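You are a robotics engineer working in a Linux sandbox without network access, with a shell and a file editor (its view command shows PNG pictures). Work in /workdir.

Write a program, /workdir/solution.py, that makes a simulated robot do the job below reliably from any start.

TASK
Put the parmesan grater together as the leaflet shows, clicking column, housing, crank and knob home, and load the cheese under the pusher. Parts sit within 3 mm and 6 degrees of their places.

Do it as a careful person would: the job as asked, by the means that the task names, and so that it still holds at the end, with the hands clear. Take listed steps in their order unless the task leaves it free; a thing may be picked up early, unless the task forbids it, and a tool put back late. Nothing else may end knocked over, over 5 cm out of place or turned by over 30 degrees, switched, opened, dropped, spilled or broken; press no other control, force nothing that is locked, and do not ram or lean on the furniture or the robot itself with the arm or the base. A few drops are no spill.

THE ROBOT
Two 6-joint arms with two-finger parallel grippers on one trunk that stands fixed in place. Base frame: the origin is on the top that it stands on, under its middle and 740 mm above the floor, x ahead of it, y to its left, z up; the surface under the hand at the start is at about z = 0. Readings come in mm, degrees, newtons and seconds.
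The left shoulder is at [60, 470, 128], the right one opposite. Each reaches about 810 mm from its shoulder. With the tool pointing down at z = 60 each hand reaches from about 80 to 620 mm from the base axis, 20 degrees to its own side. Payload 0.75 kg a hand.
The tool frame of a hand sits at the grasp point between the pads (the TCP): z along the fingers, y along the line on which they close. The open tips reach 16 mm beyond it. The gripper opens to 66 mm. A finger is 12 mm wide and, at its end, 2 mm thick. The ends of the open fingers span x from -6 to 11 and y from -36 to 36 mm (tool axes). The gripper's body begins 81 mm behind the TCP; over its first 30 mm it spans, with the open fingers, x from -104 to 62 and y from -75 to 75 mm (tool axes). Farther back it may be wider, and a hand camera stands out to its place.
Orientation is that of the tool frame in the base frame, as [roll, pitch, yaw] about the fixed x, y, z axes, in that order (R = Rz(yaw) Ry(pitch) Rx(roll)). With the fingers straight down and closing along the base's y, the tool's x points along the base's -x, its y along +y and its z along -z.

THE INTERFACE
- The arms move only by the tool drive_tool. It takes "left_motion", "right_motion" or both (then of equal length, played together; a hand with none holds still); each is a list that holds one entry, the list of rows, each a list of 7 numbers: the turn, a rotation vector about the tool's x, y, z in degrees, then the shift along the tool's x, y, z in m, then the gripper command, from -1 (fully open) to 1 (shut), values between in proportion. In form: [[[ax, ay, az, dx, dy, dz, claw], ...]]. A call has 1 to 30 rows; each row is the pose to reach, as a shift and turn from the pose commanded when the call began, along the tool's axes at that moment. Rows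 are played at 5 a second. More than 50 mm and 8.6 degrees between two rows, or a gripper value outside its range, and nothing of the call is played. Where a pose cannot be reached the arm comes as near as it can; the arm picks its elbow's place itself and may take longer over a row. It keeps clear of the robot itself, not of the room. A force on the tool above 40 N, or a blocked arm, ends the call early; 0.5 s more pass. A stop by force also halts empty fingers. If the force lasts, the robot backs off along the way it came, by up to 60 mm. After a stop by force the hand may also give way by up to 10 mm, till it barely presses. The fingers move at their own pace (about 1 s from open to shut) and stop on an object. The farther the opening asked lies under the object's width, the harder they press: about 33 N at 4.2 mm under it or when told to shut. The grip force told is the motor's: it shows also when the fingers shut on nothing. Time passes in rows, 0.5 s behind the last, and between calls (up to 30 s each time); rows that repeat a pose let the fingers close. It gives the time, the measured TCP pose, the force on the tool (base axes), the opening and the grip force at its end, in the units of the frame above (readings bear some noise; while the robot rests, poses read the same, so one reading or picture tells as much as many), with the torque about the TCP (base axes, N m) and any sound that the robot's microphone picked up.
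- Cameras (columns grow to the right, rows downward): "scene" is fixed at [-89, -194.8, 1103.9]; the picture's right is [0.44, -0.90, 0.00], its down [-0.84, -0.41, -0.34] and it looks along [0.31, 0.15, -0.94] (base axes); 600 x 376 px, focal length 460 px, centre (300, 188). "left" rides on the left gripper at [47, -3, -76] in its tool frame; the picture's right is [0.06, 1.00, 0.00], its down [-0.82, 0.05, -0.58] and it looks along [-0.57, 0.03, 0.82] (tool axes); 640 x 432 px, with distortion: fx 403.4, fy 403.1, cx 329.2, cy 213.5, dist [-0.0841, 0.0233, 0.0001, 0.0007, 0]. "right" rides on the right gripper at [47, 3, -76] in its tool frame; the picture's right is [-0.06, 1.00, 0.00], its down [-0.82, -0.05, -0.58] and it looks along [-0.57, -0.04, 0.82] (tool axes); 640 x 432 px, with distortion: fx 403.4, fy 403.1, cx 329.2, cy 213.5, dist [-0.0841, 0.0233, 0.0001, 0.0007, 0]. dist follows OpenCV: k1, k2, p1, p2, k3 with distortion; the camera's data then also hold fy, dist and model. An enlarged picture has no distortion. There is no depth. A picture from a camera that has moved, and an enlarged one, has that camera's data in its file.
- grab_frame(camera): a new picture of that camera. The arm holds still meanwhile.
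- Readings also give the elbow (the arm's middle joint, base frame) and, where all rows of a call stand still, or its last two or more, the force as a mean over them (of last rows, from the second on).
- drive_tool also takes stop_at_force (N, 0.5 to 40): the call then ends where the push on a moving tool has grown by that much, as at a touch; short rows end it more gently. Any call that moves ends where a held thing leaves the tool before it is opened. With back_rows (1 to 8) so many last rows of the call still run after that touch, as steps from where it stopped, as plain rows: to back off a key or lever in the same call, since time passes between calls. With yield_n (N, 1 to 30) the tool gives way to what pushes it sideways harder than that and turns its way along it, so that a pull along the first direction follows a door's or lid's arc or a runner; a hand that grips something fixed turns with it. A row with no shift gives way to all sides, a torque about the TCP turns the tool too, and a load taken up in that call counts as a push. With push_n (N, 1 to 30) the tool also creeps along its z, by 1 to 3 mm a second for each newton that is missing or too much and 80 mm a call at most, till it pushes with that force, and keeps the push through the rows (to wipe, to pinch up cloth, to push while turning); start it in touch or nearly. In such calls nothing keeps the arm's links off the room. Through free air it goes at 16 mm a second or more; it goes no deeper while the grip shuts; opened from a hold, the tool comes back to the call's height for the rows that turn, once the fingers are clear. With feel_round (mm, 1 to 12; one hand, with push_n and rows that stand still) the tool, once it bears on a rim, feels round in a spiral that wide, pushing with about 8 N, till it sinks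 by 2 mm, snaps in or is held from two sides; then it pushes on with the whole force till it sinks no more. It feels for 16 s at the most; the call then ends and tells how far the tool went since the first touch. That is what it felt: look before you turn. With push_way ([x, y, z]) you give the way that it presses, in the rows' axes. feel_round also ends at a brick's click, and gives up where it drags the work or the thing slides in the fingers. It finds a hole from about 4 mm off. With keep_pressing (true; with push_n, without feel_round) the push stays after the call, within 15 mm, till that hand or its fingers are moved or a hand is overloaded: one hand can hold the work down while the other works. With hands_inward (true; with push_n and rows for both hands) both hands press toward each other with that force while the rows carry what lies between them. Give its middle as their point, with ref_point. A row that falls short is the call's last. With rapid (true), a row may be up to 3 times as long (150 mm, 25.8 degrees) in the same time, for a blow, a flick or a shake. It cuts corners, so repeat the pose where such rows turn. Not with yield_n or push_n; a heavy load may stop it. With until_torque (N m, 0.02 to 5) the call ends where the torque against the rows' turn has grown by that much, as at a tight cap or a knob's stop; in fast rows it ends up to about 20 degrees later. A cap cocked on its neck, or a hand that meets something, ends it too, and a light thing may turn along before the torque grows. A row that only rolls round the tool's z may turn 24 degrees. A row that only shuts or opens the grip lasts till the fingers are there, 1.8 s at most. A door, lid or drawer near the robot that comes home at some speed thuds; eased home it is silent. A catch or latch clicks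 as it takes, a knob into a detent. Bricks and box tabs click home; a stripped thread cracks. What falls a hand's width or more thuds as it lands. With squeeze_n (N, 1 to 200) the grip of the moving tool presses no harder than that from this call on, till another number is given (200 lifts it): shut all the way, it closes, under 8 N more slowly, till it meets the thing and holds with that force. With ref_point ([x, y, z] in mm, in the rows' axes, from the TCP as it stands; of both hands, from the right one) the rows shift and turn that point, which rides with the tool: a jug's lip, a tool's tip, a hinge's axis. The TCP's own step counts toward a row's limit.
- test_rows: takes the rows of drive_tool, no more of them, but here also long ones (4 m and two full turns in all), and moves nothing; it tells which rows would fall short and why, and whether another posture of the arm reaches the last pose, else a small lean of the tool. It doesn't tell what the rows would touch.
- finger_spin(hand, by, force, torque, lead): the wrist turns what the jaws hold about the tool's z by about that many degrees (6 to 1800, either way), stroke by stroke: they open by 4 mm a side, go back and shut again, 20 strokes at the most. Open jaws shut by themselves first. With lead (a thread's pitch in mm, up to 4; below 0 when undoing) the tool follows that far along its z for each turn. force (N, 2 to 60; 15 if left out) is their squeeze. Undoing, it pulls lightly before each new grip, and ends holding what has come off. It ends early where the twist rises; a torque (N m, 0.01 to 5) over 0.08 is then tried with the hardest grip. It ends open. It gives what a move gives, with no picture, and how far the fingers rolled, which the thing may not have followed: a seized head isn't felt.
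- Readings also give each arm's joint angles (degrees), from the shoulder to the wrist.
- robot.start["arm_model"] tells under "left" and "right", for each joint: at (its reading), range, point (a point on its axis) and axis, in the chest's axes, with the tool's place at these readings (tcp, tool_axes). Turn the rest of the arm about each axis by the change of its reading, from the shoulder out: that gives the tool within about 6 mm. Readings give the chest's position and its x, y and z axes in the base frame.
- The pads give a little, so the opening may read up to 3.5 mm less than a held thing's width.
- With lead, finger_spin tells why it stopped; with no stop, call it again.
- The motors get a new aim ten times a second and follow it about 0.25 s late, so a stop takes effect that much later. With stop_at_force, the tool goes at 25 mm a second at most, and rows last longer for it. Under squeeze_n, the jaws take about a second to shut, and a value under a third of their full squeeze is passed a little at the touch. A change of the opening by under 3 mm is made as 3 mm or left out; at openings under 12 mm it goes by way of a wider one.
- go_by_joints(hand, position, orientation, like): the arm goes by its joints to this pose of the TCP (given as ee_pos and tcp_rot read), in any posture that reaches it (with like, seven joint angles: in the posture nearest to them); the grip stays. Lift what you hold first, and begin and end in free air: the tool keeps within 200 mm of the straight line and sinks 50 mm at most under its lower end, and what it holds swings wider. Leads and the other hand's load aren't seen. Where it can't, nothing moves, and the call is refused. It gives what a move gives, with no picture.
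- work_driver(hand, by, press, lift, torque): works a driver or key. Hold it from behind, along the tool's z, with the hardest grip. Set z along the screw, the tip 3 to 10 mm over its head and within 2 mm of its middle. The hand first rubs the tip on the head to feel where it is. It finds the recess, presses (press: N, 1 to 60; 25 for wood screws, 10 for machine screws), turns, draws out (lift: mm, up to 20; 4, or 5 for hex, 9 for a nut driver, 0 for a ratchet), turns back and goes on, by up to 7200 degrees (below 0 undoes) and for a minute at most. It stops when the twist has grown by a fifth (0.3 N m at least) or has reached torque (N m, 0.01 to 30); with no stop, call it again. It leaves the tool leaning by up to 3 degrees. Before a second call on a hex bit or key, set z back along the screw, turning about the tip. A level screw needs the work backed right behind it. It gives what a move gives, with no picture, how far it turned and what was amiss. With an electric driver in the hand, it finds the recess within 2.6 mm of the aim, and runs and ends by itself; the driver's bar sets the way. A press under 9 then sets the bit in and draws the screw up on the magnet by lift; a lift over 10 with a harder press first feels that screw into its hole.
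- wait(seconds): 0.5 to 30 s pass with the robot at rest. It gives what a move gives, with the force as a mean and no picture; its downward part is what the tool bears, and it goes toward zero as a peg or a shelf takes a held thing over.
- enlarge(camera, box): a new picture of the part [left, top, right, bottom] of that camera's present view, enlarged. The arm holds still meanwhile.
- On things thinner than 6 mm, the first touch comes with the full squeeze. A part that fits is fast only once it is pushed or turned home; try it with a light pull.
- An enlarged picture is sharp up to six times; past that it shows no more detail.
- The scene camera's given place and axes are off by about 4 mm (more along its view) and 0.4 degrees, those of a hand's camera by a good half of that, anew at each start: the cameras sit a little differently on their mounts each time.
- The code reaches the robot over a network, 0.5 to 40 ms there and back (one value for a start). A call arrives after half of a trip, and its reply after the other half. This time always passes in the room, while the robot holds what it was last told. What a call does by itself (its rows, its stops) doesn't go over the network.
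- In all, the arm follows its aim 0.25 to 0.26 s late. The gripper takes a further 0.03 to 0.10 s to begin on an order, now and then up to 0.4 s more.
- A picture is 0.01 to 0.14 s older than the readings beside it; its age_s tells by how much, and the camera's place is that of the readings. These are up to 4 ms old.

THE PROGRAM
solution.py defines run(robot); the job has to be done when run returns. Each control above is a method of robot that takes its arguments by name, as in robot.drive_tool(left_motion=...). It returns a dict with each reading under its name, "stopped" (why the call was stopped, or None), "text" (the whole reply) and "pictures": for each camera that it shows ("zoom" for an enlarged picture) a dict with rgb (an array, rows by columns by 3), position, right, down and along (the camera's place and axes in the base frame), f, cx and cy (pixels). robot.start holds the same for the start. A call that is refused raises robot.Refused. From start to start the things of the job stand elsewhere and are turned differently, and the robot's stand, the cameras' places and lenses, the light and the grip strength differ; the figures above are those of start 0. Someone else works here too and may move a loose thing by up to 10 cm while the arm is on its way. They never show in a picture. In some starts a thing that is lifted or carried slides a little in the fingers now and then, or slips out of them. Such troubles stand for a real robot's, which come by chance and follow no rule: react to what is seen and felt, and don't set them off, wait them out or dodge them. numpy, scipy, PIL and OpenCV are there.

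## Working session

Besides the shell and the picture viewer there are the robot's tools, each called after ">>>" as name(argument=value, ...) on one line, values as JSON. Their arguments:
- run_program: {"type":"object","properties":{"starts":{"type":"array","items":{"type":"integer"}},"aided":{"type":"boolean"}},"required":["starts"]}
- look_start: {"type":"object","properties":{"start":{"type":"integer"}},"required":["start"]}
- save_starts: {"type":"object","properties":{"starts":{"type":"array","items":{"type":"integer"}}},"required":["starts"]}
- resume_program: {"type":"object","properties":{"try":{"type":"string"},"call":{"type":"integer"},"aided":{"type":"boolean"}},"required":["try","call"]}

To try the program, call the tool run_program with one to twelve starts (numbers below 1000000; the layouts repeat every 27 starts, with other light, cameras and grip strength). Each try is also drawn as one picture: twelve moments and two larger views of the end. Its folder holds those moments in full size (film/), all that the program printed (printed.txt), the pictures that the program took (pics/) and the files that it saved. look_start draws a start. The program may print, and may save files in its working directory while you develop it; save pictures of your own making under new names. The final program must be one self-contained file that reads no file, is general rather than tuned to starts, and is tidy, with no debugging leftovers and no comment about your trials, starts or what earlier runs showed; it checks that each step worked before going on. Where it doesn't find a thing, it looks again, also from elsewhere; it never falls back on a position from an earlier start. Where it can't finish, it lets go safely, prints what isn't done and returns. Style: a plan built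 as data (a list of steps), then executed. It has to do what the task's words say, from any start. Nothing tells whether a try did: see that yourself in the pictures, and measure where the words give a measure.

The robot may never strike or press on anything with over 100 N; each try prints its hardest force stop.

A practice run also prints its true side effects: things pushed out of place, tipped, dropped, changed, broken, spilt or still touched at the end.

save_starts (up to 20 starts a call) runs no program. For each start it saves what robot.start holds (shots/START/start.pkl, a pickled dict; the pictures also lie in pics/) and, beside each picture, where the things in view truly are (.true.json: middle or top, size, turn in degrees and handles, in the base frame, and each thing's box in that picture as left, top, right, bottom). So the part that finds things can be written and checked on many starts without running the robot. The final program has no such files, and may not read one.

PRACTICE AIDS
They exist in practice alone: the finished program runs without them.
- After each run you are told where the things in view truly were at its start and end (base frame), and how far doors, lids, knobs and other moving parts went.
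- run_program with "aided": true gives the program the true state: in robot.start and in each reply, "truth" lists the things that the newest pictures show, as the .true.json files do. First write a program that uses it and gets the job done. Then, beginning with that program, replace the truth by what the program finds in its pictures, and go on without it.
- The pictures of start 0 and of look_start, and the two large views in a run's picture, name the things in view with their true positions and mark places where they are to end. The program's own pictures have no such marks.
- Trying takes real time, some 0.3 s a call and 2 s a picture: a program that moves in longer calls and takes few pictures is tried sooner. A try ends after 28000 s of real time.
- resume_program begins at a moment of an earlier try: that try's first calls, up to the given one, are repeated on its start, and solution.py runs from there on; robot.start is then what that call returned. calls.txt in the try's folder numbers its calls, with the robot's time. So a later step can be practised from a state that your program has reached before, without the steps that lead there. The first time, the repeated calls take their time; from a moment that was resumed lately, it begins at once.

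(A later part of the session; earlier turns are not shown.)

```bash
cd /workdir; cat src/f_search.py src/g_room.py
```

```text
# ----------------------------------------------------------------------------------------------
# Finding a thing in pictures, wherever and however it lies
# ----------------------------------------------------------------------------------------------
TABLE = np.array([[20.0, -640.0], [700.0, 640.0]])
# Where a thing's colour is sure to show, if not at its middle: point, colour, slack in mm.
MARKS = {"drum": ((0, 0, 93), "green", 22), "crank": ((0, 0, 10), "black", 0),
         "hopper": ((0, 0, 16), "red", 22), "housing": ((0, 0, 59), "pale", 10),
         "leaflet": ((0, -75, 30), "pale", 20), "wide board": ((0, 0, 6), "wood", 50),
         "small board": ((0, 0, 6), "wood", 50)}
# Its own directions that point up in the ways that a thing can rest.
UPS = np.array([Z, Z, Z, Z, X, -X, Y, -Y, -Z])


def upright(up):
    """A rotation that turns this direction of a thing upward."""
    return frame(up, Y if abs(up[1]) < 0.9 else X)[:3, :3].T


def guesses(belief, views, name, region, count):
    """Random resting poses that put the thing where the views show its colour."""
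    shape = SHAPES[name]
    mark, colour, slack = MARKS.get(name, (shape.middle, COLOURS[name], 0))
    yaws = Rotation.from_euler("z", RANDOM.uniform(0, 360, (1800, 1)), degrees=True).as_matrix()
    if name in LANDMARKS:
        turns, step, heights = yaws, 10.0, [mark[2]]
    else:
        turns = yaws @ np.array([upright(up) for up in UPS])[np.arange(1800) % len(UPS)]
        turns = np.vstack([turns, Rotation.random(1200, RANDOM).as_matrix()])
        step = min(7.0, shape.radius / 5)
        heights = np.arange(8, min(shape.radius + 28, 90), step)
    grid = np.stack(np.meshgrid(*(np.arange(a, b, step) for a, b in region.T), heights), -1)
    grid = np.float32(grid.reshape(-1, 3))
    votes, voters = np.zeros(len(grid)), np.zeros(len(grid))
    for view in views:
        camera = belief.camera(view)
        scale = view.f / max(camera[2, 3], 150)
        paint = cv2.blur(view.colour(colour) * view.free, (int(6 * scale) + 1,) * 2)
        around = cv2.blur(view.colour(colour), (int(3 * shape.radius * scale),) * 2)
        paint = cv2.dilate(paint, np.ones((int(2 * slack * scale) + 1,) * 2, np.uint8))
        cells = view.cells(*apply(inverse(camera), grid).T)
        free = view.free.ravel()[cells]
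        votes += free * ramp(paint.ravel()[cells], 20.0, 60.0) * ramp(around.ravel()[cells], 120.0, 60.0)
        voters += free
    odds = (votes / (voters + 0.25)) ** 8
    if odds.max() < 0.003:
        return np.zeros((0, 4, 4), np.float32)
    spots = grid[RANDOM.choice(len(grid), 4 * count, p=odds / odds.sum())]
    choice = RANDOM.integers(len(turns), size=len(spots))
    lowest = spots[:, 2] + (turns[:, 2] @ (shape.corners - mark).T).min(1)[choice]
    keep = np.flatnonzero((lowest > -4) & (lowest < 24))[:count]
    poses = np.tile(np.eye(4, dtype=np.float32), (len(keep), 1, 1))
    poses[:, :3, :3] = turns[choice[keep]]
    poses[:, :3, 3] = spots[keep] - poses[:, :3, :3] @ mark
    poses[:, :2, 3] += RANDOM.uniform(-step / 2, step / 2, (len(keep), 2))
    return poses


def likeness(eyes, name, poses, tolerance, stride=1):
    """How well a thing at each pose matches the views' edges and colours (tolerance in mm)."""
    shape = SHAPES[name]
    total, count = np.zeros(len(poses)), np.full(len(poses), 40.0 / stride)
    middles = poses[:, :3, :3] @ np.float32(shape.middle) + poses[:, :3, 3]
    templates = shape.templates[..., ::stride]
    for view, camera in eyes:
        seen = apply(inverse(camera), middles)
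        half = np.array(view.free.shape[::-1]) / 2
        outside = (np.abs(view.pixels(seen) - half) - half).max(1) * seen[:, 2] / view.f
        i = np.flatnonzero((seen[:, 2] > 40) & (outside < 0.6 * shape.radius))
        if len(i):
            toward = np.einsum("nj,njk->nk", np.float32(camera[:3, 3]) - middles[i], poses[i, :3, :3])
            nearest = (toward @ Shape.DIRECTIONS.T).argmax(1)
            points, across, inner, outer = np.moveaxis(templates[nearest], 1, 0)
            relative = np.float32(inverse(camera)) @ poses[i]
            free, paint = view.free.ravel(), view.colour(COLOURS[name]).ravel()
            on, inner, outer = (view.spots(relative, group) for group in
                                (points, inner[..., ::2], outer[..., ::2]))
            match = view.edge_match(relative, on, across, tolerance * view.f / np.median(seen[i, 2]))
            total[i] += ((match * free[on]).sum(1) - 0.012 * ((100 - paint[inner]) * free[inner]).sum(1)
                         - 0.004 * (paint[outer] * free[outer]).sum(1))
            count[i] += free[on].sum(1)
    sunk = -(poses[:, 2, :3] @ shape.corners.T).min(1) - poses[:, 2, 3]
    return total / count - 0.2 * ramp(sunk, 4, 16) * (name not in LANDMARKS)


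def distinct(poses, scores, middle, apart, most):
    """Indices of the best poses that differ from each other in place or by 25 degrees."""
    order = np.argsort(-scores)[:40 * most]
    places, turns = poses[order, :3, :3] @ middle + poses[order, :3, 3], poses[order, :3, :3]
    left, chosen = np.ones(len(order), bool), []
    while left.any() and len(chosen) < most:
        i = left.argmax()
        chosen.append(order[i])
        left &= ((np.linalg.norm(places - places[i], axis=1) > apart)
                 | (turns.reshape(-1, 9) @ turns[i].ravel() < 2.81))
    return chosen


def candidates(belief, views, name, region, hint):
    """The few poses of a thing that match the views best, climbed to from random guesses."""
    shape, eyes = SHAPES[name], [(view, belief.camera(view)) for view in views]
    poses = guesses(belief, views, name, region, 6000 if name in LANDMARKS else 30000)
    if hint is not None:
        steps = RANDOM.normal(size=(3000, 6)) * spread(12, 25) * RANDOM.uniform(size=(3000, 1))
        poses = np.vstack([poses, np.float32(hint) @ small_moves(steps, shape.middle)])
    if not len(poses):
        return []
    coarse = float(np.clip(shape.radius / 9, 3.5, 12))
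    freedom = spread([1, 1, 0.2], [0.2, 0.2, 1]) if name in LANDMARKS else np.ones(6)
    flips = small_moves(np.array([spread(0, way) for way in (
        0 * Z, 90 * Z, 180 * Z, -90 * Z, 180 * X, 180 * Y)]), shape.middle)
    scores = likeness(eyes, name, poses, coarse, stride=2)
    for tolerance, most in zip(np.geomspace(coarse, 1.5, 6), (200, 80, 30, 4, 12, 6)):
        poses = poses[distinct(poses, scores, shape.middle, 2 * coarse, most)]
        if most == 4:
            poses = (poses[:, None] @ flips[:4 if name in LANDMARKS else 6]).reshape(-1, 4, 4)
        for size in (1.0, 0.6, 0.35):
            steps = RANDOM.normal(size=(len(poses), 14 if most > 50 else 40, 6))
            steps *= size * tolerance * spread(0.8, 75 / shape.radius) * freedom
            steps[:, 0] = 0
            tries = np.repeat(poses, steps.shape[1], 0) @ small_moves(steps.reshape(-1, 6), shape.middle)
            scores = likeness(eyes, name, tries, tolerance).reshape(len(poses), -1)
            poses = tries[scores.argmax(1) + steps.shape[1] * np.arange(len(poses))]
            scores = scores.max(1)
    return [pose(Rotation.from_matrix(poses[i, :3, :3]).as_matrix(), poses[i, :3, 3])
            for i in np.argsort(-scores) if scores[i] > 0.7 * scores.max()]


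def evidence(belief, views, name):
    """How far the views together bear out a thing's edges and colour (0 to 1)."""
    total, weight = 0.0, 0.3
    for view in views:
        support, share = belief.support(view, name)
        if share:
            total += share * support * ramp(belief.tint(view, name), 0.1, 0.6)
            weight += share
    return total / weight


def levelled(where):
    return frame(Z, where[:3, 1], [*where[:2, 3], 0])


def between_its_ends(belief, views, where):
    """The leaflet's pose, slid along its lower edge to where it covers the table."""
    runs, scores = np.arange(-330, 331, 3), 0
    points = apply(where, [(run, -95.3 + 0.574 * up, 0.82 * up) for up in (10, 20, 30) for run in runs])
    for view in views:
        camera = belief.camera(view)
        cells = view.cells(*apply(inverse(camera), points).T)
        free = view.free.ravel()[cells] & ~belief.hidden(camera[:3, 3], points, view.stances, "leaflet")
        scores += free * (0.5 * view.colour("pale").ravel()[cells] - 20
                          - view.colour("table").ravel()[cells])
    cover = np.convolve(np.tanh(scores / 100).reshape(3, -1).sum(0), np.ones(141), "valid")
    return where @ shift(runs[70 + cover.argmax()], 0, 0)


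def followed(belief, views, name, where, deviation):
    """The belief with a thing put at a pose and then tracked through the views."""
    belief = belief.copy()
    belief.put(name, where, deviation)
    for view in sorted(views, key=lambda view: -belief.sight(view, name).share):
        belief = tracked_in(belief, view, name)[1]
    return belief


def found_in(belief, views, name, region, hint=None):
    """The evidence for a thing's best pose in the views, and the belief that has it there."""
    belief = belief.copy()
    belief.drop(name)
    trials = [] if hint is None else [followed(belief, views, name, hint, spread(4, 4))]
    for where in candidates(belief, views, name, region, hint):
        if name in LANDMARKS:
            trial = followed(belief, views, name, levelled(where), spread([20, 20, 0.1], [0.03, 0.03, 5]))
            if name == "leaflet":
                where = between_its_ends(trial, views, trial.where(name))
                trial = followed(belief, views, name, where, spread([3, 5, 0.1], [0.03, 0.03, 1]))
        else:
            trial = belief.copy()
            trial.put(name, where, spread(15, 10))
            trial.fit([(view, name) for view in views])
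        trials.append(trial)
    return max(((evidence(trial, views, name), trial) for trial in trials
                if apply(trial.where(name), SHAPES[name].corners)[:, 2].min() > -6),
               key=lambda item: item[0], default=(0.0, belief))


def tracked_in(belief, view, name, least=0.45):
    """Whether a view shows a thing about where it is believed (None: out of sight), and the
    belief that has learnt from it."""
    sight = belief.sight(view, name, 200)
    if sight.share < (0.15 if name in LANDMARKS else 0.08) or len(sight.points) < 10:
        return None, belief
    trial = belief.copy()
    trial.fit([(view, name)], trial.seek(view, name))
    if trial.support(view, name)[0] * ramp(trial.tint(view, name), 0.1, 0.6) < least:
        return False, belief
    return True, trial


def mouth_vote(belief, view):
    """Above 0 where a view shows the housing's ends as believed, below 0 if they are swapped.

    The closed end has contrast round its small hole, the open end has it within its rim."""
    camera, barrel = belief.camera(view), belief.where("housing", view.stances) @ BARREL
    eye = apply(inverse(barrel), camera[:3, 3])
    end = np.sign(eye[2])
    points = apply(barrel, np.vstack(circles(*((r, 34 * end) for r in (6.3, 10.7, 23.2, 27.6)))))
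    cells = view.cells(*apply(inverse(camera), points).T).reshape(4, -1)
    hidden = belief.hidden(camera[:3, 3], points, view.stances, "housing").reshape(4, -1)
    clear = np.all(view.free.ravel()[cells] & ~hidden, 0)
    if end * unit(eye - 34 * end * Z)[2] < 0.4 or clear.mean() < 0.5:
        return 0.0
    light = np.log(cv2.blur(view.image, (2, 2)).reshape(-1, 3)[cells[:, clear]].mean(2) + 5)
    hole, rim = np.median(np.abs(light[0::2] - light[1::2]), 1)
    return end * (hole - rim) / (hole + rim + 0.03)


# ----------------------------------------------------------------------------------------------
# Room to move: clearances, routes and grasps
# ----------------------------------------------------------------------------------------------
BACK_WALL, SIDE_WALL, FAR = 705.0, -600.0, 40.0
OPEN = 66.0  # the gripper's widest opening
GAPE = 13.0  # how much wider than a part the fingers come to it and leave it
STANDOFF = 45.0  # from how far they do so
CROWDED = 125.0  # nearer than this to its own arm, the robot may hold the gripper back
# The robot's mast and the arms' feet, as spheres: x, y, z, radius.
ROBOT_FEET = np.array(
    [(0, 0, z, 55) for z in range(0, 800, 30)]
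    + [(*shoulder(hand)[:2], z, 60) for hand in SIDE for z in (20, 50, 80, 110, 140)]
    + [(*point + shoulder(hand) * [1, 1, 0], 20) for hand in SIDE for point in circles((85, 0))[0]])


def box_distances(points, boxes):
    outside = np.maximum(boxes[:, None, 0::2] - points, points - boxes[:, None, 1::2])
    return (np.linalg.norm(np.maximum(outside, 0), axis=2) + np.minimum(outside.max(2), 0)).min(0)


def gripper_distances(points, opening):
    """From points in the tool frame to the fingers, or to the body with 5 mm to spare."""
    x0, x1, y0, y1 = (np.interp(points[:, 2], FINGER[:, 0], column) for column in FINGER.T[1:])
    x, y, z = points[:, 0], np.abs(points[:, 1]) - opening / 2, points[:, 2]
    outside = np.maximum([x0 - x, y0 - y, FINGER[0, 0] - z], [x - x1, y - y1, z - FINGER[-1, 0]])
    fingers = np.linalg.norm(np.maximum(outside, 0), axis=0) + np.minimum(outside.max(0), 0)
    return np.minimum(fingers, box_distances(points, GRIPPER_BODY) - 5)


def link_distances(points, start, end):
    share = np.clip((points - start) @ (end - start) / norm(end - start) ** 2, 0, 1)
    return np.linalg.norm(points - start - share[:, None] * (end - start), axis=1)


def joint_travel(a, b):
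    """About how far, in mm, some point of the hand goes between two postures."""
    return norm((a - b) * [8, 8, 7, 3.5, 3.5, 2])


def crowding(hand, q):
    """How near the gripper is to its own arm's foot and upper arm."""
    elbow, _, tool, _ = arm_chain(hand, q)
    corners = apply(tool, gripper_shape(66).corners)
    return min(link_distances(corners, shoulder(hand), end).min()
               for end in (shoulder(hand) * [1, 1, 0], elbow))


# A way to hold a part: the tool's pose in the part's frame, the width held, and how poor it is.
Grasp = namedtuple("Grasp", "tool width cost")
# A grasp applied to a part where it is: how poor that is, the hand, the tool's pose, the width.
Hold = namedtuple("Hold", "cost hand tool width")
NO_HOLD = Hold(math.inf, None, None, None)


@lru_cache(maxsize=None)
def grasps(name):
    result = []
    for (centre, line, width), tilt in itertools.product(PINCHES[name], range(-165, 181, 15)):
        way = turn(tilt * line) @ (line[2] * line - Z)
        tool = frame(way, line, centre) @ shift(-PAD)
        if gripper_distances(apply(inverse(tool), SHAPES[name].skin(2.5)), width + 4).min() > -0.5:
            unusual = min(norm(np.subtract(centre, PINCHES[name][0][0])) / 12, 2.5)
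            result.append(Grasp(tool, width, 0.5 * (tilt / 45) ** 2 + unusual))
    return sorted(result, key=lambda grasp: grasp.cost)


def cheapest(options, default=NO_HOLD):
    return min(options, key=lambda option: option[0], default=default)


class Room:
    """What one arm must keep clear of, as it is believed to be now."""

    def __init__(self, belief, stances, hand, clutter, without, permits):
        self.hand, self.stand, self.permits = hand, belief.stand(hand), permits
        self.offsets = belief.mean[hand, "offsets"]
        self.boards = [(inverse(belief.where(name)), SHAPES[name].corners.max(0))
                       for name in belief.holder if "board" in name]
        self.wall = BACK_WALL if "leaflet" in belief.holder else 530.0
        self.lowest = 0.0 if clutter is not None else 120.0
        self.load = None
        other = OTHER[hand]
        elbow, wrist, _, _ = arm_chain(other, stances[other].q + belief.mean[other, "offsets"])
        gripper = gripper_shape(round(stances[other].opening)).skin(8.0)
        groups = [(ROBOT_FEET[:, :3], ROBOT_FEET[:, 3]),
                  (np.linspace(shoulder(other), elbow, 10), 55), (np.linspace(elbow, wrist, 10), 50),
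                  (apply(belief.where(other, stances), gripper), 8)]
        if clutter is not None:
            groups.append((clutter, 5))
        for name, holder in belief.holder.items():
            if holder == hand:
                self.load = belief.mean[name], SHAPES[name].corners
            elif name not in without:
                points = apply(belief.where(name, stances),
                               SHAPES[name].skin(5.0 if name in LANDMARKS else 2.5))
                groups.append((points[points[:, 2] > 13] if name in LANDMARKS else points, 0))
        self.points = np.vstack([points for points, _ in groups])
        self.radii = np.concatenate([np.broadcast_to(r, len(points)) for points, r in groups])
        cells = np.round(self.points / 24)
        _, first, self.cell_of = np.unique(cells @ [1, 1e3, 1e6], True, True)
        self.cells, self.cell_radii = 24 * cells[first], np.zeros(len(first))
        np.maximum.at(self.cell_radii, self.cell_of,
                      self.radii + np.linalg.norm(self.points - 24 * cells, axis=1))

    def floor(self, points, margin=2.0):
        """The height of the table or board under each point."""
        heights = np.full(len(points), self.lowest)
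        for into, half in self.boards:
            over = np.all(np.abs(apply(into, points)[:, :2]) < half[:2] + margin, 1)
            heights[over] = max(self.lowest, 12.0)
        return heights

    def joints(self, tool):
        """The joint readings that bring the tool to a pose, or None."""
        for q in postures(self.hand, inverse(self.stand) @ tool, -6):
            q = q - self.offsets
            if q[4] > 12 and np.all((q > JOINT_LOW + 2) & (q < JOINT_HIGH - 2)):
                return q
        return None

    def clearance(self, q, opening, loaded=True):
        """The least distance of the arm and its load from anything, up to FAR."""
        elbow, wrist, tool, _ = arm_chain(self.hand, q + self.offsets)
        tool = self.stand @ tool
        into, load = inverse(tool), self.load if loaded else None

        def distances(points):
            local = apply(into, points)
            result = gripper_distances(local, opening)
            if load:
                box = np.column_stack([load[1].min(0), load[1].max(0)]).reshape(1, 6)
                result = np.minimum(result, box_distances(apply(inverse(load[0]), local), box))
            return result

        def with_forearm(points):
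            return np.minimum(distances(points), link_distances(points, elbow, wrist) - 45)

        corners = gripper_shape(round(opening)).corners
        corners = apply(tool, np.vstack([corners, apply(*load)]) if load else corners)
        heel = shoulder(self.hand) + about_z(-SIDE[self.hand] * q[0]) @ about_y(q[1]) @ (UPPER_ARM * Z)
        least = min(FAR, (corners[:, 2] + 1 - self.floor(corners)).min(), wrist[2] - 55,
                    self.wall - corners[:, 0].max(), min(corners[:, 1].min(), heel[1] - 35) - SIDE_WALL,
                    distances(np.linspace(shoulder(self.hand), elbow, 8)).min() - 45)
        near = (with_forearm(self.cells) - self.cell_radii < least)[self.cell_of]
        if near.any():
            least = min(least, (with_forearm(self.points[near]) - self.radii[near]).min())
        return least

    def route(self, start, goal, opening):
        """Postures from start to goal with clear ways between them, as low as can be; or None."""
        ends = [(q, self.clearance(q, opening) - 1.5) for q in (start, goal)]

        def clear(a, b):
            shares = np.linspace(0, 1, 2 + int(joint_travel(a, b) / 18))
            for q in a + RANDOM.permutation(shares)[:, None] * (b - a):
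                needed = min(22, *(room + 0.12 * joint_travel(q, end) for end, room in ends))
                if self.clearance(q, opening) < needed:
                    return False
            return True

        def raised(q, height, scatter):
            tool = self.stand @ tool_pose(self.hand, q + self.offsets)
            above = self.joints(shift(height * Z) @ tool)
            above = q - [0, height / 8, 0, 0, 0, 0] if above is None else above
            return np.clip(above + scatter * RANDOM.normal(size=6) * [1, 1, 1, 2, 2, 3],
                           [-60, -50, 25, -150, 15, -170], [150, 65, 150, 150, 122, 170])

        if clear(start, goal):
            return [goal]
        for attempt in range(300):
            heights = RANDOM.uniform(0.1, 1, 2) * min(40 + 6 * attempt, 330)
            path = [raised(q, height, np.clip((attempt - 30) / 8, 0, 14))
                    for q, height in zip((start, goal), heights)]
            if clear(*path) and clear(start, path[0]) and clear(path[1], goal):
                return path + [goal]
        return None

    def strain(self, tools):
        """The postures for tool poses and how awkward they are (infinite: out of reach)."""
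        qs = []
        for tool in tools:
            qs.append(self.joints(tool))
            if qs[-1] is None or np.abs(qs[-1] - qs[0]).max() > 45:
                return qs, math.inf
        qs = np.array(qs)
        spare = np.minimum(qs - JOINT_LOW, JOINT_HIGH - qs).min()
        return qs, (3 * ramp(spare, 15, 3) ** 2 + 3 * ramp(qs[:, 4].min(), 40, 12) ** 2
                    + 3 * ramp(qs[:, 2].min(), 48, 22) ** 2 + ramp(abs(qs[0, 3]), 50, 150)
                    + 3 * ramp(crowding(self.hand, qs[0]), CROWDED + 5, 70))

    def cost(self, tools, opening, limit=math.inf):
        """How awkward and how tight it is to pass through tool poses (infinite: impossible)."""
        qs, cost = self.strain(tools)
        least = FAR
        for q in qs:
            if cost + 5 / least >= limit:
                return math.inf
            least = min(least, self.clearance(q, opening, loaded=False))
            if least < 0.6:
                return math.inf
        cost += 5 / least
        if cost >= limit or (crowding(self.hand, qs[0]) < CROWDED and not self.permits(self.hand, qs)):
            return math.inf
        return cost

    def hold(self, tool, width, way_out=FAR * Z, gape=GAPE, limit=math.inf):
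        """Rates a tool pose that the fingers come to along their length and leave by a way out."""
        lean = 0.8 * (1 + tool[2, 2]) + 2 * tool[2, 1] ** 2
        if tool[2, 2] > 0.1 or lean >= limit:
            return NO_HOLD
        tools = [tool, tool @ shift(0, 0, -STANDOFF / 2), tool @ shift(0, 0, -STANDOFF),
                 shift(way_out / 2) @ tool, shift(way_out) @ tool]
        return Hold(lean + self.cost(tools, min(OPEN, width + gape), limit - lean), self.hand, tool, width)

    def best_hold(self, name, where, grasp, limit=math.inf, **options):
        """The best of the like ways to apply a grasp to a part."""
        best = NO_HOLD
        for twin in TWINS[name]:
            best = cheapest([best, self.hold(where @ twin @ grasp.tool, grasp.width,
                                             limit=min(limit, best.cost), **options)])
        return best
```

```bash
cd /workdir; cat src/h_arms.py; cat dev/trace.py
```

```text
# ----------------------------------------------------------------------------------------------
# Driving the soft arms
# ----------------------------------------------------------------------------------------------
# Degrees from each joint to its command after it has turned down, and after it has turned up.
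LAG = np.outer([-1, 1], [0.29, 0.55, 0.3, 0.08, 0.08, 0.2])
COMPLIANCE = np.array([0.45, 0.23, 0.2, 0.8, 0.55, 3.0])  # degrees that it yields to a newton metre
IN_LINE = spread([0.5, 0.5, 2.5], 0.9)  # the slack of a part that is lined up with its place
PARKED = np.array([25.0, -15.0, 90.0, 0.0, 100.0, 0.0])


class Mishap(Exception):
    """A step did not go as meant."""


def yielding(hand, q, force, point, joints=6):
    """How far the first so many joints yield to a force at a point (both in base axes)."""
    elbow, wrist, _, axes = arm_chain(hand, q)
    pivots = np.array([shoulder(hand), shoulder(hand), elbow, wrist, wrist, wrist])
    torques = np.sum(np.cross(point - pivots, force) * axes, 1) / 1000
    return COMPLIANCE * torques * (np.arange(6) < joints)


def sag(hand, q):
    elbow, wrist, tool, _ = arm_chain(hand, q)
    return sum(yielding(hand, q, -weight * Z, point, joints) for weight, point, joints in
               ((4.3, elbow, 2), (2.4, wrist, 3), (5.5, apply(tool, [0, 0, -115]), 6)))


class Arms:
    """Moves the arms and keeps track of their readings, commands and play."""

    def __init__(self, robot):
        self.robot, self.reading, self.clicks = robot, robot.start, 0
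        self.mounts = {
            hand: inverse(tool_pose(hand, np.delete(robot.start["arm_model"][hand]["at"], 2)))
            @ camera_pose(robot.start["pictures"][hand]) for hand in SIDE}
        self.belief, self.views, self.serial = Belief(self.mounts), [], itertools.count()
        self.stances = {hand: Stance(self.read_joints(hand), OPEN, next(self.serial))
                        for hand in SIDE}
        for stance in self.stances.values():
            self.belief.add(stance.play, np.zeros(6), JOINT_PLAY)
        self.aim = {hand: stance.q for hand, stance in self.stances.items()}
        self.adrift = set(SIDE)  # the hands whose last command is not known exactly
        self.jaws = dict.fromkeys(SIDE, OPEN)
        self.lag = dict.fromkeys(SIDE, LAG)
        self.push = {hand: np.zeros(6) for hand in SIDE}
        self.clutter = None

    def read_joints(self, hand):
        turned = Rotation.from_euler("xyz", self.reading[hand + "_tcp_rot"], degrees=True)
        coarse = np.delete(np.array(self.reading[hand + "_joint angles"], float), 2)
        wanted, got = pose(turned.as_matrix(), self.reading[hand + "_ee_pos"]), tool_pose(hand, coarse)
        miss = np.r_[wanted[:3, 3] - got[:3, 3], turn_vector(wanted[:3, :3] @ got[:3, :3].T)]
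        moves = jacobian(hand, coarse)
        return coarse + np.linalg.solve(moves.T @ moves + 0.3 * np.eye(6), moves.T @ miss)

    def note(self, reply):
        self.reading = reply
        self.clicks += any(word in reply["text"].lower() for word in ("click", "snap"))
        self.stances = dict(self.stances)
        for hand, earlier in self.stances.items():
            now = Stance(self.read_joints(hand), reply[hand + "_opening"], next(self.serial))
            self.belief.add_play(now.play, earlier.play, play_kept(now.q, earlier.q))
            self.stances[hand] = now
        moments = [self.stances] + [view.stances for view in self.views]
        needed = {stance.play for moment in moments for stance in moment.values()}
        for key in [key for key in self.belief.mean if isinstance(key, int) and key not in needed]:
            self.belief.drop(key)

    def where(self, name):
        return self.belief.where(name, self.stances)

    def held(self, hand):
        return next((name for name, holder in self.belief.holder.items() if holder == hand), None)

    def room(self, hand, without=(), ask=True):
        permits = self.permits if ask else lambda hand, qs: False
        return Room(self.belief, self.stances, hand, self.clutter, without, permits)

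    def joints(self, hand, tool):
        """The joint readings near the present ones that truly bring the tool to a pose."""
        now, _, play = self.stances[hand]
        errors = self.belief.mean[hand, "offsets"] + self.belief.mean[play]
        for q in postures(hand, inverse(self.belief.stand(hand)) @ tool, -8):
            q = q - errors
            if np.abs(q - now).max() < 80 and np.all((q > JOINT_LOW) & (q < JOINT_HIGH)):
                return q
        raise Mishap(f"the {hand} arm does not reach")

    def rows(self, hand, commands, opening):
        """Joint commands as a motion for the robot."""
        back, rows, last = inverse(tool_pose(hand, self.aim[hand])), [], np.zeros(3)
        for q in commands:
            step = back @ tool_pose(hand, q)
            short = turn_vector(step)
            last = min(short, short - 360 * unit(short), key=lambda way, last=last: norm(way - last))
            rows.append(np.r_[last, step[:3, 3] / 1000, 1 - 2 * opening / OPEN].tolist())
        return {hand + "_motion": [rows]}

    def permits(self, hand, qs):
        """Asks the robot whether it would take these postures, with a little to spare."""
        qs = [q - sag(hand, q) + [0, 0.5, 0.8, 0, 0, 0] for q in qs]
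        way = np.linspace(self.aim[hand], qs[-1], 13)[1:]
        try:
            text = self.robot.test_rows(**self.rows(hand, [*way, *qs[::-1]], OPEN))["text"]
        except self.robot.Refused:
            return False
        short = re.search(r"short: row ([\d, ]+)", text)
        return not short or int(short[1].split(",")[-1]) <= len(way)

    def anchor(self, hand):
        """Commands the present posture outright, so that later rows have a known beginning."""
        q = self.stances[hand].q - sag(hand, self.stances[hand].q)
        tool = tool_pose(hand, q)
        try:
            self.note(self.robot.go_by_joints(
                hand=hand, position=tool[:3, 3].tolist(), like=np.insert(q, 2, 0).tolist(),
                orientation=Rotation.from_matrix(tool[:3, :3]).as_euler("xyz", True).tolist()))
        except self.robot.Refused:
            return
        self.adrift.discard(hand)
        self.commanded({hand: q})

    def commanded(self, aims):
        """Notes where a call has left the commands; after a stop they are the readings."""
        stopped = self.reading["stopped"]
        for hand, aim in aims.items():
            self.aim[hand] = self.stances[hand].q if stopped else aim
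        if stopped:
            self.adrift.update(aims)
            raise Mishap(stopped)

    def drive(self, commands, **options):
        """Plays rows of joint commands, given for one hand or for both."""
        for first in range(0, max(map(len, commands.values())), 30):
            for hand, qs in commands.items():
                options.update(self.rows(hand, qs[first:first + 30], self.jaws[hand]))
            try:
                self.note(self.robot.drive_tool(**options))
            except self.robot.Refused as refusal:
                self.adrift.update(commands)
                raise Mishap(f"a move was refused: {refusal}") from None
            self.commanded({hand: qs[:first + 30][-1] for hand, qs in commands.items()})

    def command(self, hand, q, step):
        """The command that brings the joints to q when they come by this step."""
        down, up = self.lag[hand]
        return q - sag(hand, q) + (up + down + (up - down) * np.tanh(step / 0.04)) / 2

    def follow(self, hand, path, speed):
        """Goes through postures, easing in and out, at up to so many mm a row."""
        path = np.array([self.stances[hand].q, *path])
        ends = np.cumsum([0] + [joint_travel(a, b) + 1e-6 for a, b in zip(path, path[1:])])
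        self.lag[hand] = LAG + (self.lag[hand] - LAG) * play_kept(path[0], path[-1])
        self.push[hand] = np.zeros(6)
        for count in range(max(1, int(ends[-1] / speed / 3)), 200):
            share = np.linspace(0, 1, count + 1)
            share -= 0.5 * np.sin(2 * math.pi * share) / (2 * math.pi)
            qs = np.column_stack([np.interp(share * ends[-1], ends, joint) for joint in path.T])
            commands = [self.command(hand, q, q - before) for before, q in zip(qs, qs[1:])]
            steps, rows = ([gap(a, b) for a, b in itertools.pairwise(tool_pose(hand, q) for q in line)]
                           for line in (qs, [self.aim[hand], *commands]))
            if max(steps)[0] < speed and np.all(np.max(rows, 0) < [49, 8.4]):
                return self.drive({hand: commands})
        self.adrift.add(hand)
        raise Mishap(f"the {hand} arm is too far from its command")

    def travel(self, hand, goal, path=None):
        """Goes to a posture, round whatever is in the way."""
        if hand in self.adrift:
            self.anchor(hand)
        opening = max(self.stances[hand].opening, self.jaws[hand])
        if path is None and goal is not None:
            path = self.room(hand).route(self.stances[hand].q, goal, opening)
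        if path is None:
            raise Mishap(f"there is no clear way for the {hand} arm")
        self.follow(hand, path, 32 if self.held(hand) else 45)
        if np.abs(self.stances[hand].q - goal).max() > 4:
            self.adrift.add(hand)
            raise Mishap(f"the {hand} arm fell short")

    def park(self, hand):
        """Takes an empty hand out of the way, drawing it back first if it is hemmed in."""
        for _ in range(3):
            if np.abs(self.stances[hand].q - PARKED).max() < 3:
                return
            try:
                return self.travel(hand, PARKED)
            except Mishap:
                self.slide(hand, shift(15 * Z) @ self.where(hand) @ shift(0, 0, -20))

    def slide(self, hand, goal):
        """Moves the tool in a straight line."""
        start = self.where(hand)
        self.follow(hand, [self.joints(hand, blend(start, goal, share))
                           for share in np.linspace(0, 1, 7)[1:]], 10)

    def miss(self, hand, goal, tip):
        """The shift of a frame riding on the tool, and the turn, that lack to a goal of the tool."""
        rest = inverse(self.where(hand) @ tip) @ goal @ tip
        return np.r_[rest[:3, 3], turn_vector(rest)]

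    def joint_step(self, hand, goal, tip, slack, least):
        """The joints' step to a goal. The wrist makes up for steps too small for the stiffer joints."""
        q = self.stances[hand].q
        tool, whole = tool_pose(hand, q), self.joints(hand, goal) - q
        moves = adjoint(inverse(tool @ tip) @ shift(tool[:3, 3])) @ jacobian(hand, q) / slack[:, None]
        for smallest in (least, 0.06):
            arm = whole[:3] * (np.abs(whole[:3]) > smallest)
            rest = moves[:, :3] @ (whole[:3] - arm)
            wrist = np.linalg.lstsq(moves[:, 3:], rest, rcond=None)[0]
            if np.all(np.abs(rest - moves[:, 3:] @ wrist) < 0.7):
                break
        return np.r_[arm, whole[3:] + wrist]

    def stride(self, hand, step, count, push=0.0):
        """Commands for a short step of the joints; those that are not to turn keep their command."""
        q, before = self.stances[hand].q, self.push[hand]
        aim = np.where(np.abs(step) > 0.02, self.command(hand, q + step, step), self.aim[hand] - before)
        self.push[hand] = push + np.zeros(6)
        return list(np.linspace(aim - step + before, aim + push, count + 1)[1:])

    def learn_lag(self, hand, meant, step):
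        error = 0.7 * (meant - self.stances[hand].q) * (np.abs(step) > 0.02)
        share = np.where(LAG * step > 0, 1, [0.4, 0.3, 0.4, 1, 1, 1])
        self.lag[hand] = np.clip(self.lag[hand] + share * error, LAG - 0.6, LAG + 0.6)

    def settle(self, hand, goal, tip, slack, tries=6):
        """Steps to a near goal until a frame riding on the tool is within the slack of it."""
        for _ in range(tries):
            miss, q = self.miss(hand, goal, tip), self.stances[hand].q
            if np.all(np.abs(miss) < slack):
                break
            step = self.joint_step(hand, goal, tip, slack, 0.5)
            self.drive({hand: self.stride(hand, step, 2 + int(joint_travel(q, q + step) / 18))})
            self.learn_lag(hand, q + step, step)
        if np.any(np.abs(self.miss(hand, goal, tip)) > slack + 4):
            raise Mishap(f"the {hand} hand does not get where it should")

    def feed(self, hand, goal, tip, limit, brace=None, pace=3.5):
        """Feeds the tool to a goal along -z of a frame riding on it, and returns how far it ends
        short. Held up, it pushes ever harder, up to a limit (N); a bracing hand pushes back."""
        axis, clicks, force, backing = (goal @ tip)[:3, 2], self.clicks, 0.0, 0.0
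        braced = self.where(brace or hand)[:3, 3]
        short = -self.miss(hand, goal, tip)[2]
        for _ in range(70):
            if short < 1 or force > limit or self.clicks > clicks:
                break
            q, length = self.stances[hand].q, min(pace, short + 0.5)
            step = self.joint_step(hand, shift((short - length) * axis) @ goal, tip, IN_LINE, 0.06)
            point = apply(tool_pose(hand, q), tip[:3, 3])
            rows = {hand: self.stride(hand, step, 2, yielding(hand, q, -force * axis, point))}
            if brace:
                rows[brace] = self.stride(brace, np.zeros(6), 2, yielding(
                    brace, self.stances[brace].q, (0.5 * force + backing) * axis, braced))
            self.drive({side: qs + qs[-1:] * (2 if force else 0) for side, qs in rows.items()})
            before, short = short, -self.miss(hand, goal, tip)[2]
            LOG("feed", hand, short, "F", force, self.miss(hand, goal, tip)[[0, 1, 3, 4]], np.array(self.reading.get(hand + "_mean force", [])), *((axis @ (self.where(brace)[:3, 3] - braced), backing, np.array(self.reading.get(brace + "_mean force", []))) if brace else ()))  # DEV
            if norm(self.reading.get(hand + "_mean force", 0)) > 35:
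                break
            if brace and axis @ (braced - self.where(brace)[:3, 3]) > 1:
                backing = min(backing + 3, 15)
            if before - short < 0.35 * length:
                force += 3.0
            elif before - short > 0.7 * length:
                if not force:
                    self.learn_lag(hand, q + step, step)
                force = max(0.0, force - 1.5)
        return short

    def relax(self, *hands):
        """Takes the strain out of arms where they are."""
        rows = {}
        for hand in hands:
            self.push[hand] = np.zeros(6)
            rows[hand] = np.linspace(self.aim[hand], self.command(hand, self.stances[hand].q, 0), 5)[1:]
        self.drive(rows)

    def set_jaws(self, hand, opening, squeeze=200):
        self.jaws[hand] = min(opening, OPEN)
        self.drive({hand: [self.aim[hand]] * (3 if squeeze > 10 else 10)}, squeeze_n=squeeze)

# ---- development trace (not part of the solution)
import pickle as _pk, time as _tm, sys as _sy, traceback as _tb
np.set_printoptions(precision=2,suppress=True,linewidth=200,legacy='1.25')
_T={'cell':None,'n':0,'pics':0,'log':[],'truth':{},'f':None}
_TRUE={'grater base':'base','grater column':'column','grater housing':'housing','grating drum':'drum','grater hopper':'hopper','cheese pusher':'pusher','parmesan chunk':'cheese','grater crank':'crank','grater knob':'knob','cheese bowl':'bowl','wide parts board':'wide board','small parts board':'small board','leaflet':'leaflet'}
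def LOG(*a):
    if _T['f'] is None: _T['f']=open('trace.txt','w')
    c=_T['cell']; print('%d p%d %.0fs'%(_T['n'],_T['pics']-1,c.reading['time'] if c else 0),*[round(float(x),2) if isinstance(x,(float,np.floating)) else x for x in a],file=_T['f'],flush=True)
def _snapb(b): return (dict(b.mean),dict(b.holder),b.covariance.copy())
def _stack(): return '>'.join(f.name for f in _tb.extract_stack()[:-1] if f.filename.endswith('solution.py') and f.name[0] not in '_<' and f.name!='run')
class _Robot:
    def __init__(s,r):
        s.r=r; s.start=r.start; s.Refused=r.Refused
        if r.start['time']>1: s.start={**r.start,**{k:v for k,v in _pk.load(open('/workdir/runs/%s/start.pkl'%open('/workdir/dev/resume.txt').read().split()[0],'rb')).items() if k in('pictures','arm_model')}}
        _pk.dump(s.start,open('start.pkl','wb'))
    def __getattr__(s,name):
        def _call(**kw):
            _sg.setitimer(_sg.ITIMER_VIRTUAL,240)
            e=dict(name=name,kw=kw,stack=_stack(),cpu=_tm.process_time())
            try: r=getattr(s.r,name)(**kw)
            except s.Refused as x: LOG('REFUSED',name,x); raise
            _T['n']+=1; e.update(n=_T['n'],r={k:v for k,v in r.items() if k!='pictures'},pics={c:{k:v for k,v in p.items() if k!='rgb'} for c,p in r['pictures'].items()})
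            _T['pics']+=len(r['pictures']); _T['log'].append(e)
            for t in r.get('truth',[]): _T['truth'][_TRUE.get(t['name'])]=t
            extra=[l for l in r['text'].split('\n') if not l.startswith(('time','left','right','chest'))]
            if extra and 'time' in r: LOG('TEXT',' | '.join(extra)[:300])
            return r
        return _call
def _wrap(cls,name,after):
    f=getattr(cls,name)
    def _w(s,*a,**k):
        _T['cell']=s; r=f(s,*a,**k); after(s,r,*a,**k); return r
    setattr(cls,name,_w)
def _err(s,n):
    t=_T['truth']
    if n in t and 'base' in t and n in s.belief.holder and 'base' in s.belief.holder: return s.middle(n)-t[n]['centre']-(n!='base')*(s.middle('base')-t['base']['centre'])
    return ''
def _a_snap(s,v,*a,**k):
    v.entry=_T['log'][-1]; v.no=_T['pics']-1; v.entry.update(stances={h:tuple(x) for h,x in v.stances.items()},before=_snapb(s.belief)); v.entry['after']=v.entry['before']
def _a_track(s,r,v,n):
    v.entry['after']=_snapb(s.belief)
    if r is not None and n not in LANDMARKS[1:]: LOG('track p%d'%v.no,v.hand,n,r,np.array([*s.belief.support(v,n),s.belief.tint(v,n)]),_err(s,n))
def _a_find(s,r,n,views,*a,**k):
    b=_snapb(s.belief)
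    for v in views: v.entry['after']=b
    LOG('find',n,r,[v.no for v in views],*((s.middle(n).round(),'up',s.where(n)[2,:3],_err(s,n)) if n in s.belief.holder else ()))
_wrap(Eyes,'snap',_a_snap); _wrap(Eyes,'track',_a_track); _wrap(Eyes,'find',_a_find)
_wrap(Arms,'settle',lambda s,r,h,g,tip,*a,**k:LOG('settle',h,s.miss(h,g,tip),'lag',(s.lag[h]-LAG).mean(0)))
def GRIP(s,v,n,pads,res):
    v.entry['after']=_snapb(s.belief); d=inverse(ON_PADS)@s.belief.mean[n]@pads
    LOG('track p%d'%v.no,v.hand,n,True,'HELD',np.array([r[0] for r in res]),'slip',d[:3,3],turn_vector(d),_err(s,n))
def SAVE(w,step):
    if _T.get('skip') not in (None,step.part): return True
    _T['skip']=None; LOG('STEP',step.part)
    _pk.dump(dict({k:v for k,v in w.__dict__.items() if k not in ('robot','reading','belief','lenses','views','serial','stances','openings')},b=_snapb(w.belief),st={h:tuple(x) for h,x in w.stances.items()},t=w.reading['time']),open('state_%s.pkl'%step.part,'wb'))
def RESUME(w):
    if w.reading['time']<1: return False
    run,part=open('/workdir/dev/resume.txt').read().split(); s=_pk.load(open(f'/workdir/runs/{run}/state_{part}.pkl','rb'))
    w.belief.mean,w.belief.holder,w.belief.covariance=s.pop('b'); w.stances={h:Stance(*x) for h,x in s.pop('st').items()}; w.__dict__.update(s); w.serial=itertools.count(100000); _T['skip']=part; return True
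import signal as _sg
_LIMIT=3000
def _die(*a): _sg.signal(_sg.SIGALRM,_sg.SIG_DFL); _sg.alarm(60); raise KeyboardInterrupt('watchdog')
_run=run
def run(robot):
    _sg.signal(_sg.SIGALRM,_die); _sg.signal(_sg.SIGVTALRM,_die); _sg.alarm(_LIMIT); _sg.setitimer(_sg.ITIMER_VIRTUAL,240)
    try: _run(_Robot(robot))
    finally:
        c=_T['cell']; LOG('cpu',_tm.process_time())
        _pk.dump(_T['log'],open('log.pkl','wb')); _pk.dump(dict(gains=c.gains,mounts=c.mounts,clutter=c.clutter,belief=_snapb(c.belief),stances={h:tuple(x) for h,x in c.stances.items()}),open('cell.pkl','wb'))
```

```bash
cd /workdir; cat src/i_looks.py
```

```text
# ----------------------------------------------------------------------------------------------
# Looking about with the hands' cameras
# ----------------------------------------------------------------------------------------------
SPOTS = np.array([(x, y, 25.0) for x in range(60, 680, 25) for y in range(-600, 601, 25)])
# The stretch of table that each hand looks over first.
PATCHES = {"left": np.array([[110.0, 30.0], [540.0, 520.0]]),
           "right": np.array([[70.0, -470.0], [620.0, 30.0]])}
EXPECTED = {"left": ["small board", "bowl", "drum", "cheese"],
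            "right": ["wide board", "leaflet", "housing", "hopper", "column", "pusher", "crank", "knob"]}
SURE, LIKELY = 0.55, 0.42


def within(points, region):
    return np.all((points[..., :2] >= region[0]) & (points[..., :2] <= region[1]), -1)


def around(point, reach):
    return np.clip([point[:2] - reach, point[:2] + reach], *TABLE)


class Eyes(Arms):
    """Chooses where to look from, and keeps the belief in step with the pictures."""

    def __init__(self, robot):
        super().__init__(robot)
        pictures = robot.start["pictures"]
        self.gains = {hand: white_balance(pictures[hand]) for hand in SIDE}
        self.lenses = {hand: self.view_of(pictures[hand], hand) for hand in SIDE}
        self.openings = {hand: cv2.erode(lens.free, np.ones((25, 25))).ravel()
                         for hand, lens in self.lenses.items()}

    def view_of(self, picture, hand):
        stance = self.stances[hand]
        exact = postures(hand, camera_pose(picture) @ inverse(self.mounts[hand]), -8)
        q = next((q for q in exact if np.abs(q - stance.q).max() < 1), stance.q)
        return View(picture, hand, {**self.stances, hand: stance._replace(q=q)}, self.gains[hand],
                    self.mounts[hand])

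    def snap(self, hand, point=None, reach=0.0):
        """A new view; enlarged, if a point is given, to so many mm round it."""
        if point is None:
            picture = self.robot.grab_frame(camera=hand)["pictures"][hand]
        else:
            lens = self.lenses[hand]
            seen = apply(inverse(self.where(hand) @ self.belief.mean[hand, "mount"]), point)
            size = np.array(lens.free.shape[::-1])
            half = size * np.clip(reach * lens.f / max(seen[2], 1) / size[1], 0.12, 0.5)
            centre = np.clip(lens.pixels(seen), half, size - half)
            box = np.round(np.r_[centre - half, centre + half]).astype(int).tolist()
            picture = self.robot.enlarge(camera=hand, box=box)["pictures"]["zoom"]
        return self.view_of(picture, hand)

    def middle(self, name):
        return apply(self.where(name), SHAPES[name].middle)

    def track(self, view, name):
        seen, self.belief = tracked_in(self.belief, view, name)
        return seen

    def take_bearings(self, view):
        """Places a view by the large things that it shows."""
        known = [name for name in LANDMARKS[:3] if name in self.belief.holder]
        for name in sorted(known, key=lambda name: -self.belief.sight(view, name, 100).share):
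            self.track(view, name)

    def go_to_view(self, hand, targets, distances, elevations, worth):
        """Takes a camera to the best clear place from which it sees one of the targets."""
        room, now, options = self.room(hand), self.stances[hand].q, []
        mount, failures = self.belief.mean[hand, "mount"], itertools.count()
        for _ in range(1500):
            target = targets[RANDOM.integers(len(targets))]
            toward = about_z(RANDOM.uniform(0, 360)) @ about_y(-RANDOM.uniform(*elevations)) @ X
            camera = frame(-toward, RANDOM.normal(size=3), target + RANDOM.uniform(*distances) * toward)
            camera = camera @ spin(5 * X)
            (q,), strain = room.strain([camera @ inverse(mount)])
            if strain < 2.5 and abs(q[3]) < 100:
                cost = 0.1 * strain + joint_travel(q, now) / 2500 - worth(camera, q)
                options.append((cost, q, camera[:3, 3], target))
        for _, q, eye, target in sorted(options, key=lambda option: option[0]):
            stances = {**self.stances, hand: self.stances[hand]._replace(q=q, opening=OPEN)}
            if (room.clearance(q, OPEN) > 28 and crowding(hand, q) > CROWDED and not
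                    self.belief.hidden(eye, target + 45 * unit([eye - target]), stances).any()):
                path = room.route(now, q, OPEN)
                if path:
                    self.jaws[hand] = OPEN
                    return self.travel(hand, q, path)
                if next(failures) > 3:
                    break
        raise Mishap(f"the {hand} camera finds no place to look from")

    def look(self, hand, targets, distances, elevations, worth):
        self.go_to_view(hand, targets, distances, elevations, worth)
        self.views.append(self.snap(hand))
        self.take_bearings(self.views[-1])
        return self.views[-1]

    def covered(self, hand, camera, points):
        rays = camera[:3, 3] - points
        cells = self.lenses[hand].cells(*apply(inverse(camera), points).T)
        return (self.openings[hand][cells] * ramp(np.linalg.norm(rays, axis=1), 600, 430)
                * ramp(unit(rays)[:, 2], 0.45, 0.7))

    def scan(self, hand, region, count):
        """Takes so many views of a region, each of what has been seen least."""
        spots = SPOTS[within(SPOTS, region)]
        for _ in range(count):
            need = 0.4 ** sum((self.covered(view.hand, self.belief.camera(view), spots)
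                               for view in self.views if view.hand == hand), np.zeros(len(spots)))
            targets = spots[RANDOM.choice(len(spots), 60, p=need / need.sum())]
            self.look(hand, targets, (300, 380), (55, 90),
                      lambda camera, q: self.covered(hand, camera, spots) @ need / need.sum())

    def calibrate(self, hand):
        """Learns an arm's errors by looking at the base from unlike postures."""
        seen = []
        for _ in range(7):
            view = self.look(hand, [self.middle("base")], (270, 350), (45, 85), lambda camera, q: min(
                [norm((q - earlier) / [60, 40, 50, 90, 70, 400]) for earlier in seen] + [1.0]))
            if self.belief.support(view, "base")[0] > 0.45:
                seen.append(view.stances[hand].q)
            if len(seen) == 3:
                return
        raise Mishap(f"the {hand} camera does not make out the base")

    def find(self, name, views, region, hint=None):
        """Searches views for a thing and believes in it if the evidence, returned, suffices."""
        score, belief = found_in(self.belief, views, name, region, hint)
        if score > LIKELY:
            self.belief = belief
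        return score

    def apart_from(self, name, points):
        """Which points are not over or close by a thing."""
        corners = SHAPES[name].corners
        box = np.column_stack([corners.min(0), corners.max(0)]).reshape(1, 6)
        return box_distances(apply(inverse(self.where(name)), points * [1, 1, 0] + 8 * Z), box) > 25

    def chart_clutter(self):
        """Marks what is neither bare table nor a known thing, as high as the views allow it to be."""
        grid = np.array(list(itertools.product(range(150, 700, 12), range(-640, 641, 12), (8, 30, 55))))
        seen, bare = np.zeros(len(grid)), np.zeros(len(grid), bool)
        for view in self.views:
            cells = view.cells(*apply(inverse(self.belief.camera(view)), grid).T)
            free = view.free.ravel()[cells] > 0
            free[free] = ~self.belief.hidden(self.belief.camera(view)[:3, 3], grid[free], view.stances)
            seen += free
            bare |= free & (cv2.blur(view.colour("table"), (5, 5)).ravel()[cells] > 60)
        for name in self.belief.holder:
            bare |= ~self.apart_from(name, grid)
        solid = np.cumprod((~bare & (seen > 0)).reshape(-1, 3), 1).ravel() > 0
        self.clutter = grid[solid].astype(float)

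    def survey(self):
        """Finds the base, learns the arms by it, and finds the things expected on each side."""
        centre = np.array([[200.0, -150.0], [420.0, 220.0]])
        self.park("right")
        for attempt in range(8):
            self.scan("left", centre + 20 * attempt * np.array([[-1], [1]]), 1)
            if self.find("base", self.views[-1:], TABLE) > LIKELY:
                break
        else:
            raise Mishap("the base is not to be seen")
        for hand in SIDE:
            self.calibrate(hand)
            self.scan(hand, PATCHES[hand], 6 if hand == "left" else 9)
            self.park(hand)
        for hand, names in EXPECTED.items():
            for name in names:
                self.find(name, [view for view in self.views if view.hand == hand or name in LANDMARKS],
                          TABLE if name == "leaflet" else np.clip(PATCHES[hand] + [[-40], [40]], *TABLE))
        self.chart_clutter()
        self.views = []

    def look_round(self, hand, point, elevations):
        """Looks at a point closely, from a side that the views so far do not have."""
        ways = [self.belief.camera(view)[:3, 3] - point for view in self.views]
        return self.look(hand, [point], (200, 270), elevations, lambda camera, q: min(
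            [angle_between(camera[:3, 3] - point, way) / 50 for way in ways] + [1.0]))

    def inspect(self, name, preferred):
        """Looks at a loose part closely from several sides; tells whether it is there."""
        point, hint, self.views = self.middle(name), self.where(name), []
        hand = self.nearer_hand(point, preferred)
        self.look_round(hand, point, (40, 75))
        for count in range(2, 5):
            self.look_round(hand, point, (40, 75))
            score = self.find(name, self.views, around(point, 60), hint)
            if score > SURE or score < 0.1 * count:
                break
            if score > LIKELY:
                point = self.middle(name)
        if score > LIKELY:
            self.clutter = self.clutter[self.apart_from(name, self.clutter)]
            if name == "housing":
                self.tell_ends_apart(hand)
            self.check_neighbours(name)
        else:
            self.belief.drop(name)
        return score > LIKELY

    def tell_ends_apart(self, hand):
        """Looks at the housing's ends until it is plain which one is open."""
        vote = sum(mouth_vote(self.belief, view) for view in self.views)
        for _ in range(3):
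            if abs(vote) > 0.7:
                break
            barrel = self.where("housing") @ BARREL
            view = self.look(hand, [barrel[:3, 3]], (190, 300), (25, 90), lambda camera, q, barrel=barrel:
                             3 * abs(unit(apply(inverse(barrel), camera[:3, 3]))[2]))
            self.track(view, "housing")
            vote += mouth_vote(self.belief, view)
        LOG("vote", vote, len(self.views))  # DEV
        if vote < 0:
            self.belief = followed(self.belief, self.views, "housing",
                                   self.where("housing") @ spin(180 * Z), spread(2, 2))

    def loose(self):
        return [name for name, holder in self.belief.holder.items()
                if name not in LANDMARKS and not holder]

    def check_neighbours(self, name):
        """Follows the other loose parts that the views show, in case they have been moved."""
        for other in self.loose():
            views = [view for view in self.views if self.covered(
                view.hand, self.belief.camera(view), self.middle(other)[None])[0] > 0.5]
            if other != name and views and not sum(bool(self.track(view, other)) for view in views):
                self.find(other, self.views, around(self.middle(other), 130), self.where(other))

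    def locate(self, name, hand):
        """Makes sure of a loose part's pose, searching ever wider if it is not where it was."""
        searches = [(looker, np.clip(PATCHES[looker] + [[-90], [90]], *TABLE), 8)
                    for looker in (hand, OTHER[hand])]
        try:
            if name in self.belief.holder:
                last = self.middle(name)
                if self.inspect(name, hand):
                    return
                searches.insert(0, (self.nearer_hand(last, hand), around(last, 160), 3))
            for looker, region, count in searches:
                self.park(OTHER[looker])
                self.scan(looker, region, count)
                if self.find(name, self.views, region) > LIKELY and self.inspect(name, hand):
                    return
                self.views = []
            raise Mishap(f"the {name} is not to be found")
        finally:
            self.views = []

    def nearer_hand(self, point, preferred):
        """The hand that is best placed to look at a point; the other one makes way."""
        hand = min(SIDE, key=lambda hand: norm(point - shoulder(hand)) - 200 * (hand == preferred))
        self.park(OTHER[hand])
        return hand

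    def fitted(self):
        return [name for name in PLACES if self.belief.holder.get(name) == "base"]

    def track_grater(self, view, but=None):
        """Follows the base and what is on it; tells whether the view bears them out."""
        names = [name for name in ["base", *self.fitted()] if name not in (but, "cheese")]
        names.sort(key=lambda name: -self.belief.sight(view, name, 100).share * SHAPES[name].radius)
        results = [self.track(view, name) for name in names]
        return results.count(True) >= max(1, results.count(False))

    def check_grater(self):
        """Makes sure that the base is where it was, and finds it anew if it is not."""
        self.views = []
        for _ in range(3):
            view = self.look("left", [self.middle("base")], (300, 380), (45, 80),
                             lambda camera, q: RANDOM.uniform())
            if evidence(self.belief, [view], "base") > 0.35:
                break
        else:
            before, riders = self.belief, {name: self.belief.mean[name] for name in self.fitted()}
            self.belief = before.copy()
            for name in riders:
                self.belief.drop(name)
            if self.find("base", self.views, around(self.middle("base"), 180)) <= LIKELY:
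                self.belief = before
                raise Mishap("the base is not to be seen")
            for name, where in riders.items():
                self.belief.put(name, where, spread(1, 1), "base")
        self.views = []
        self.park("left")
```

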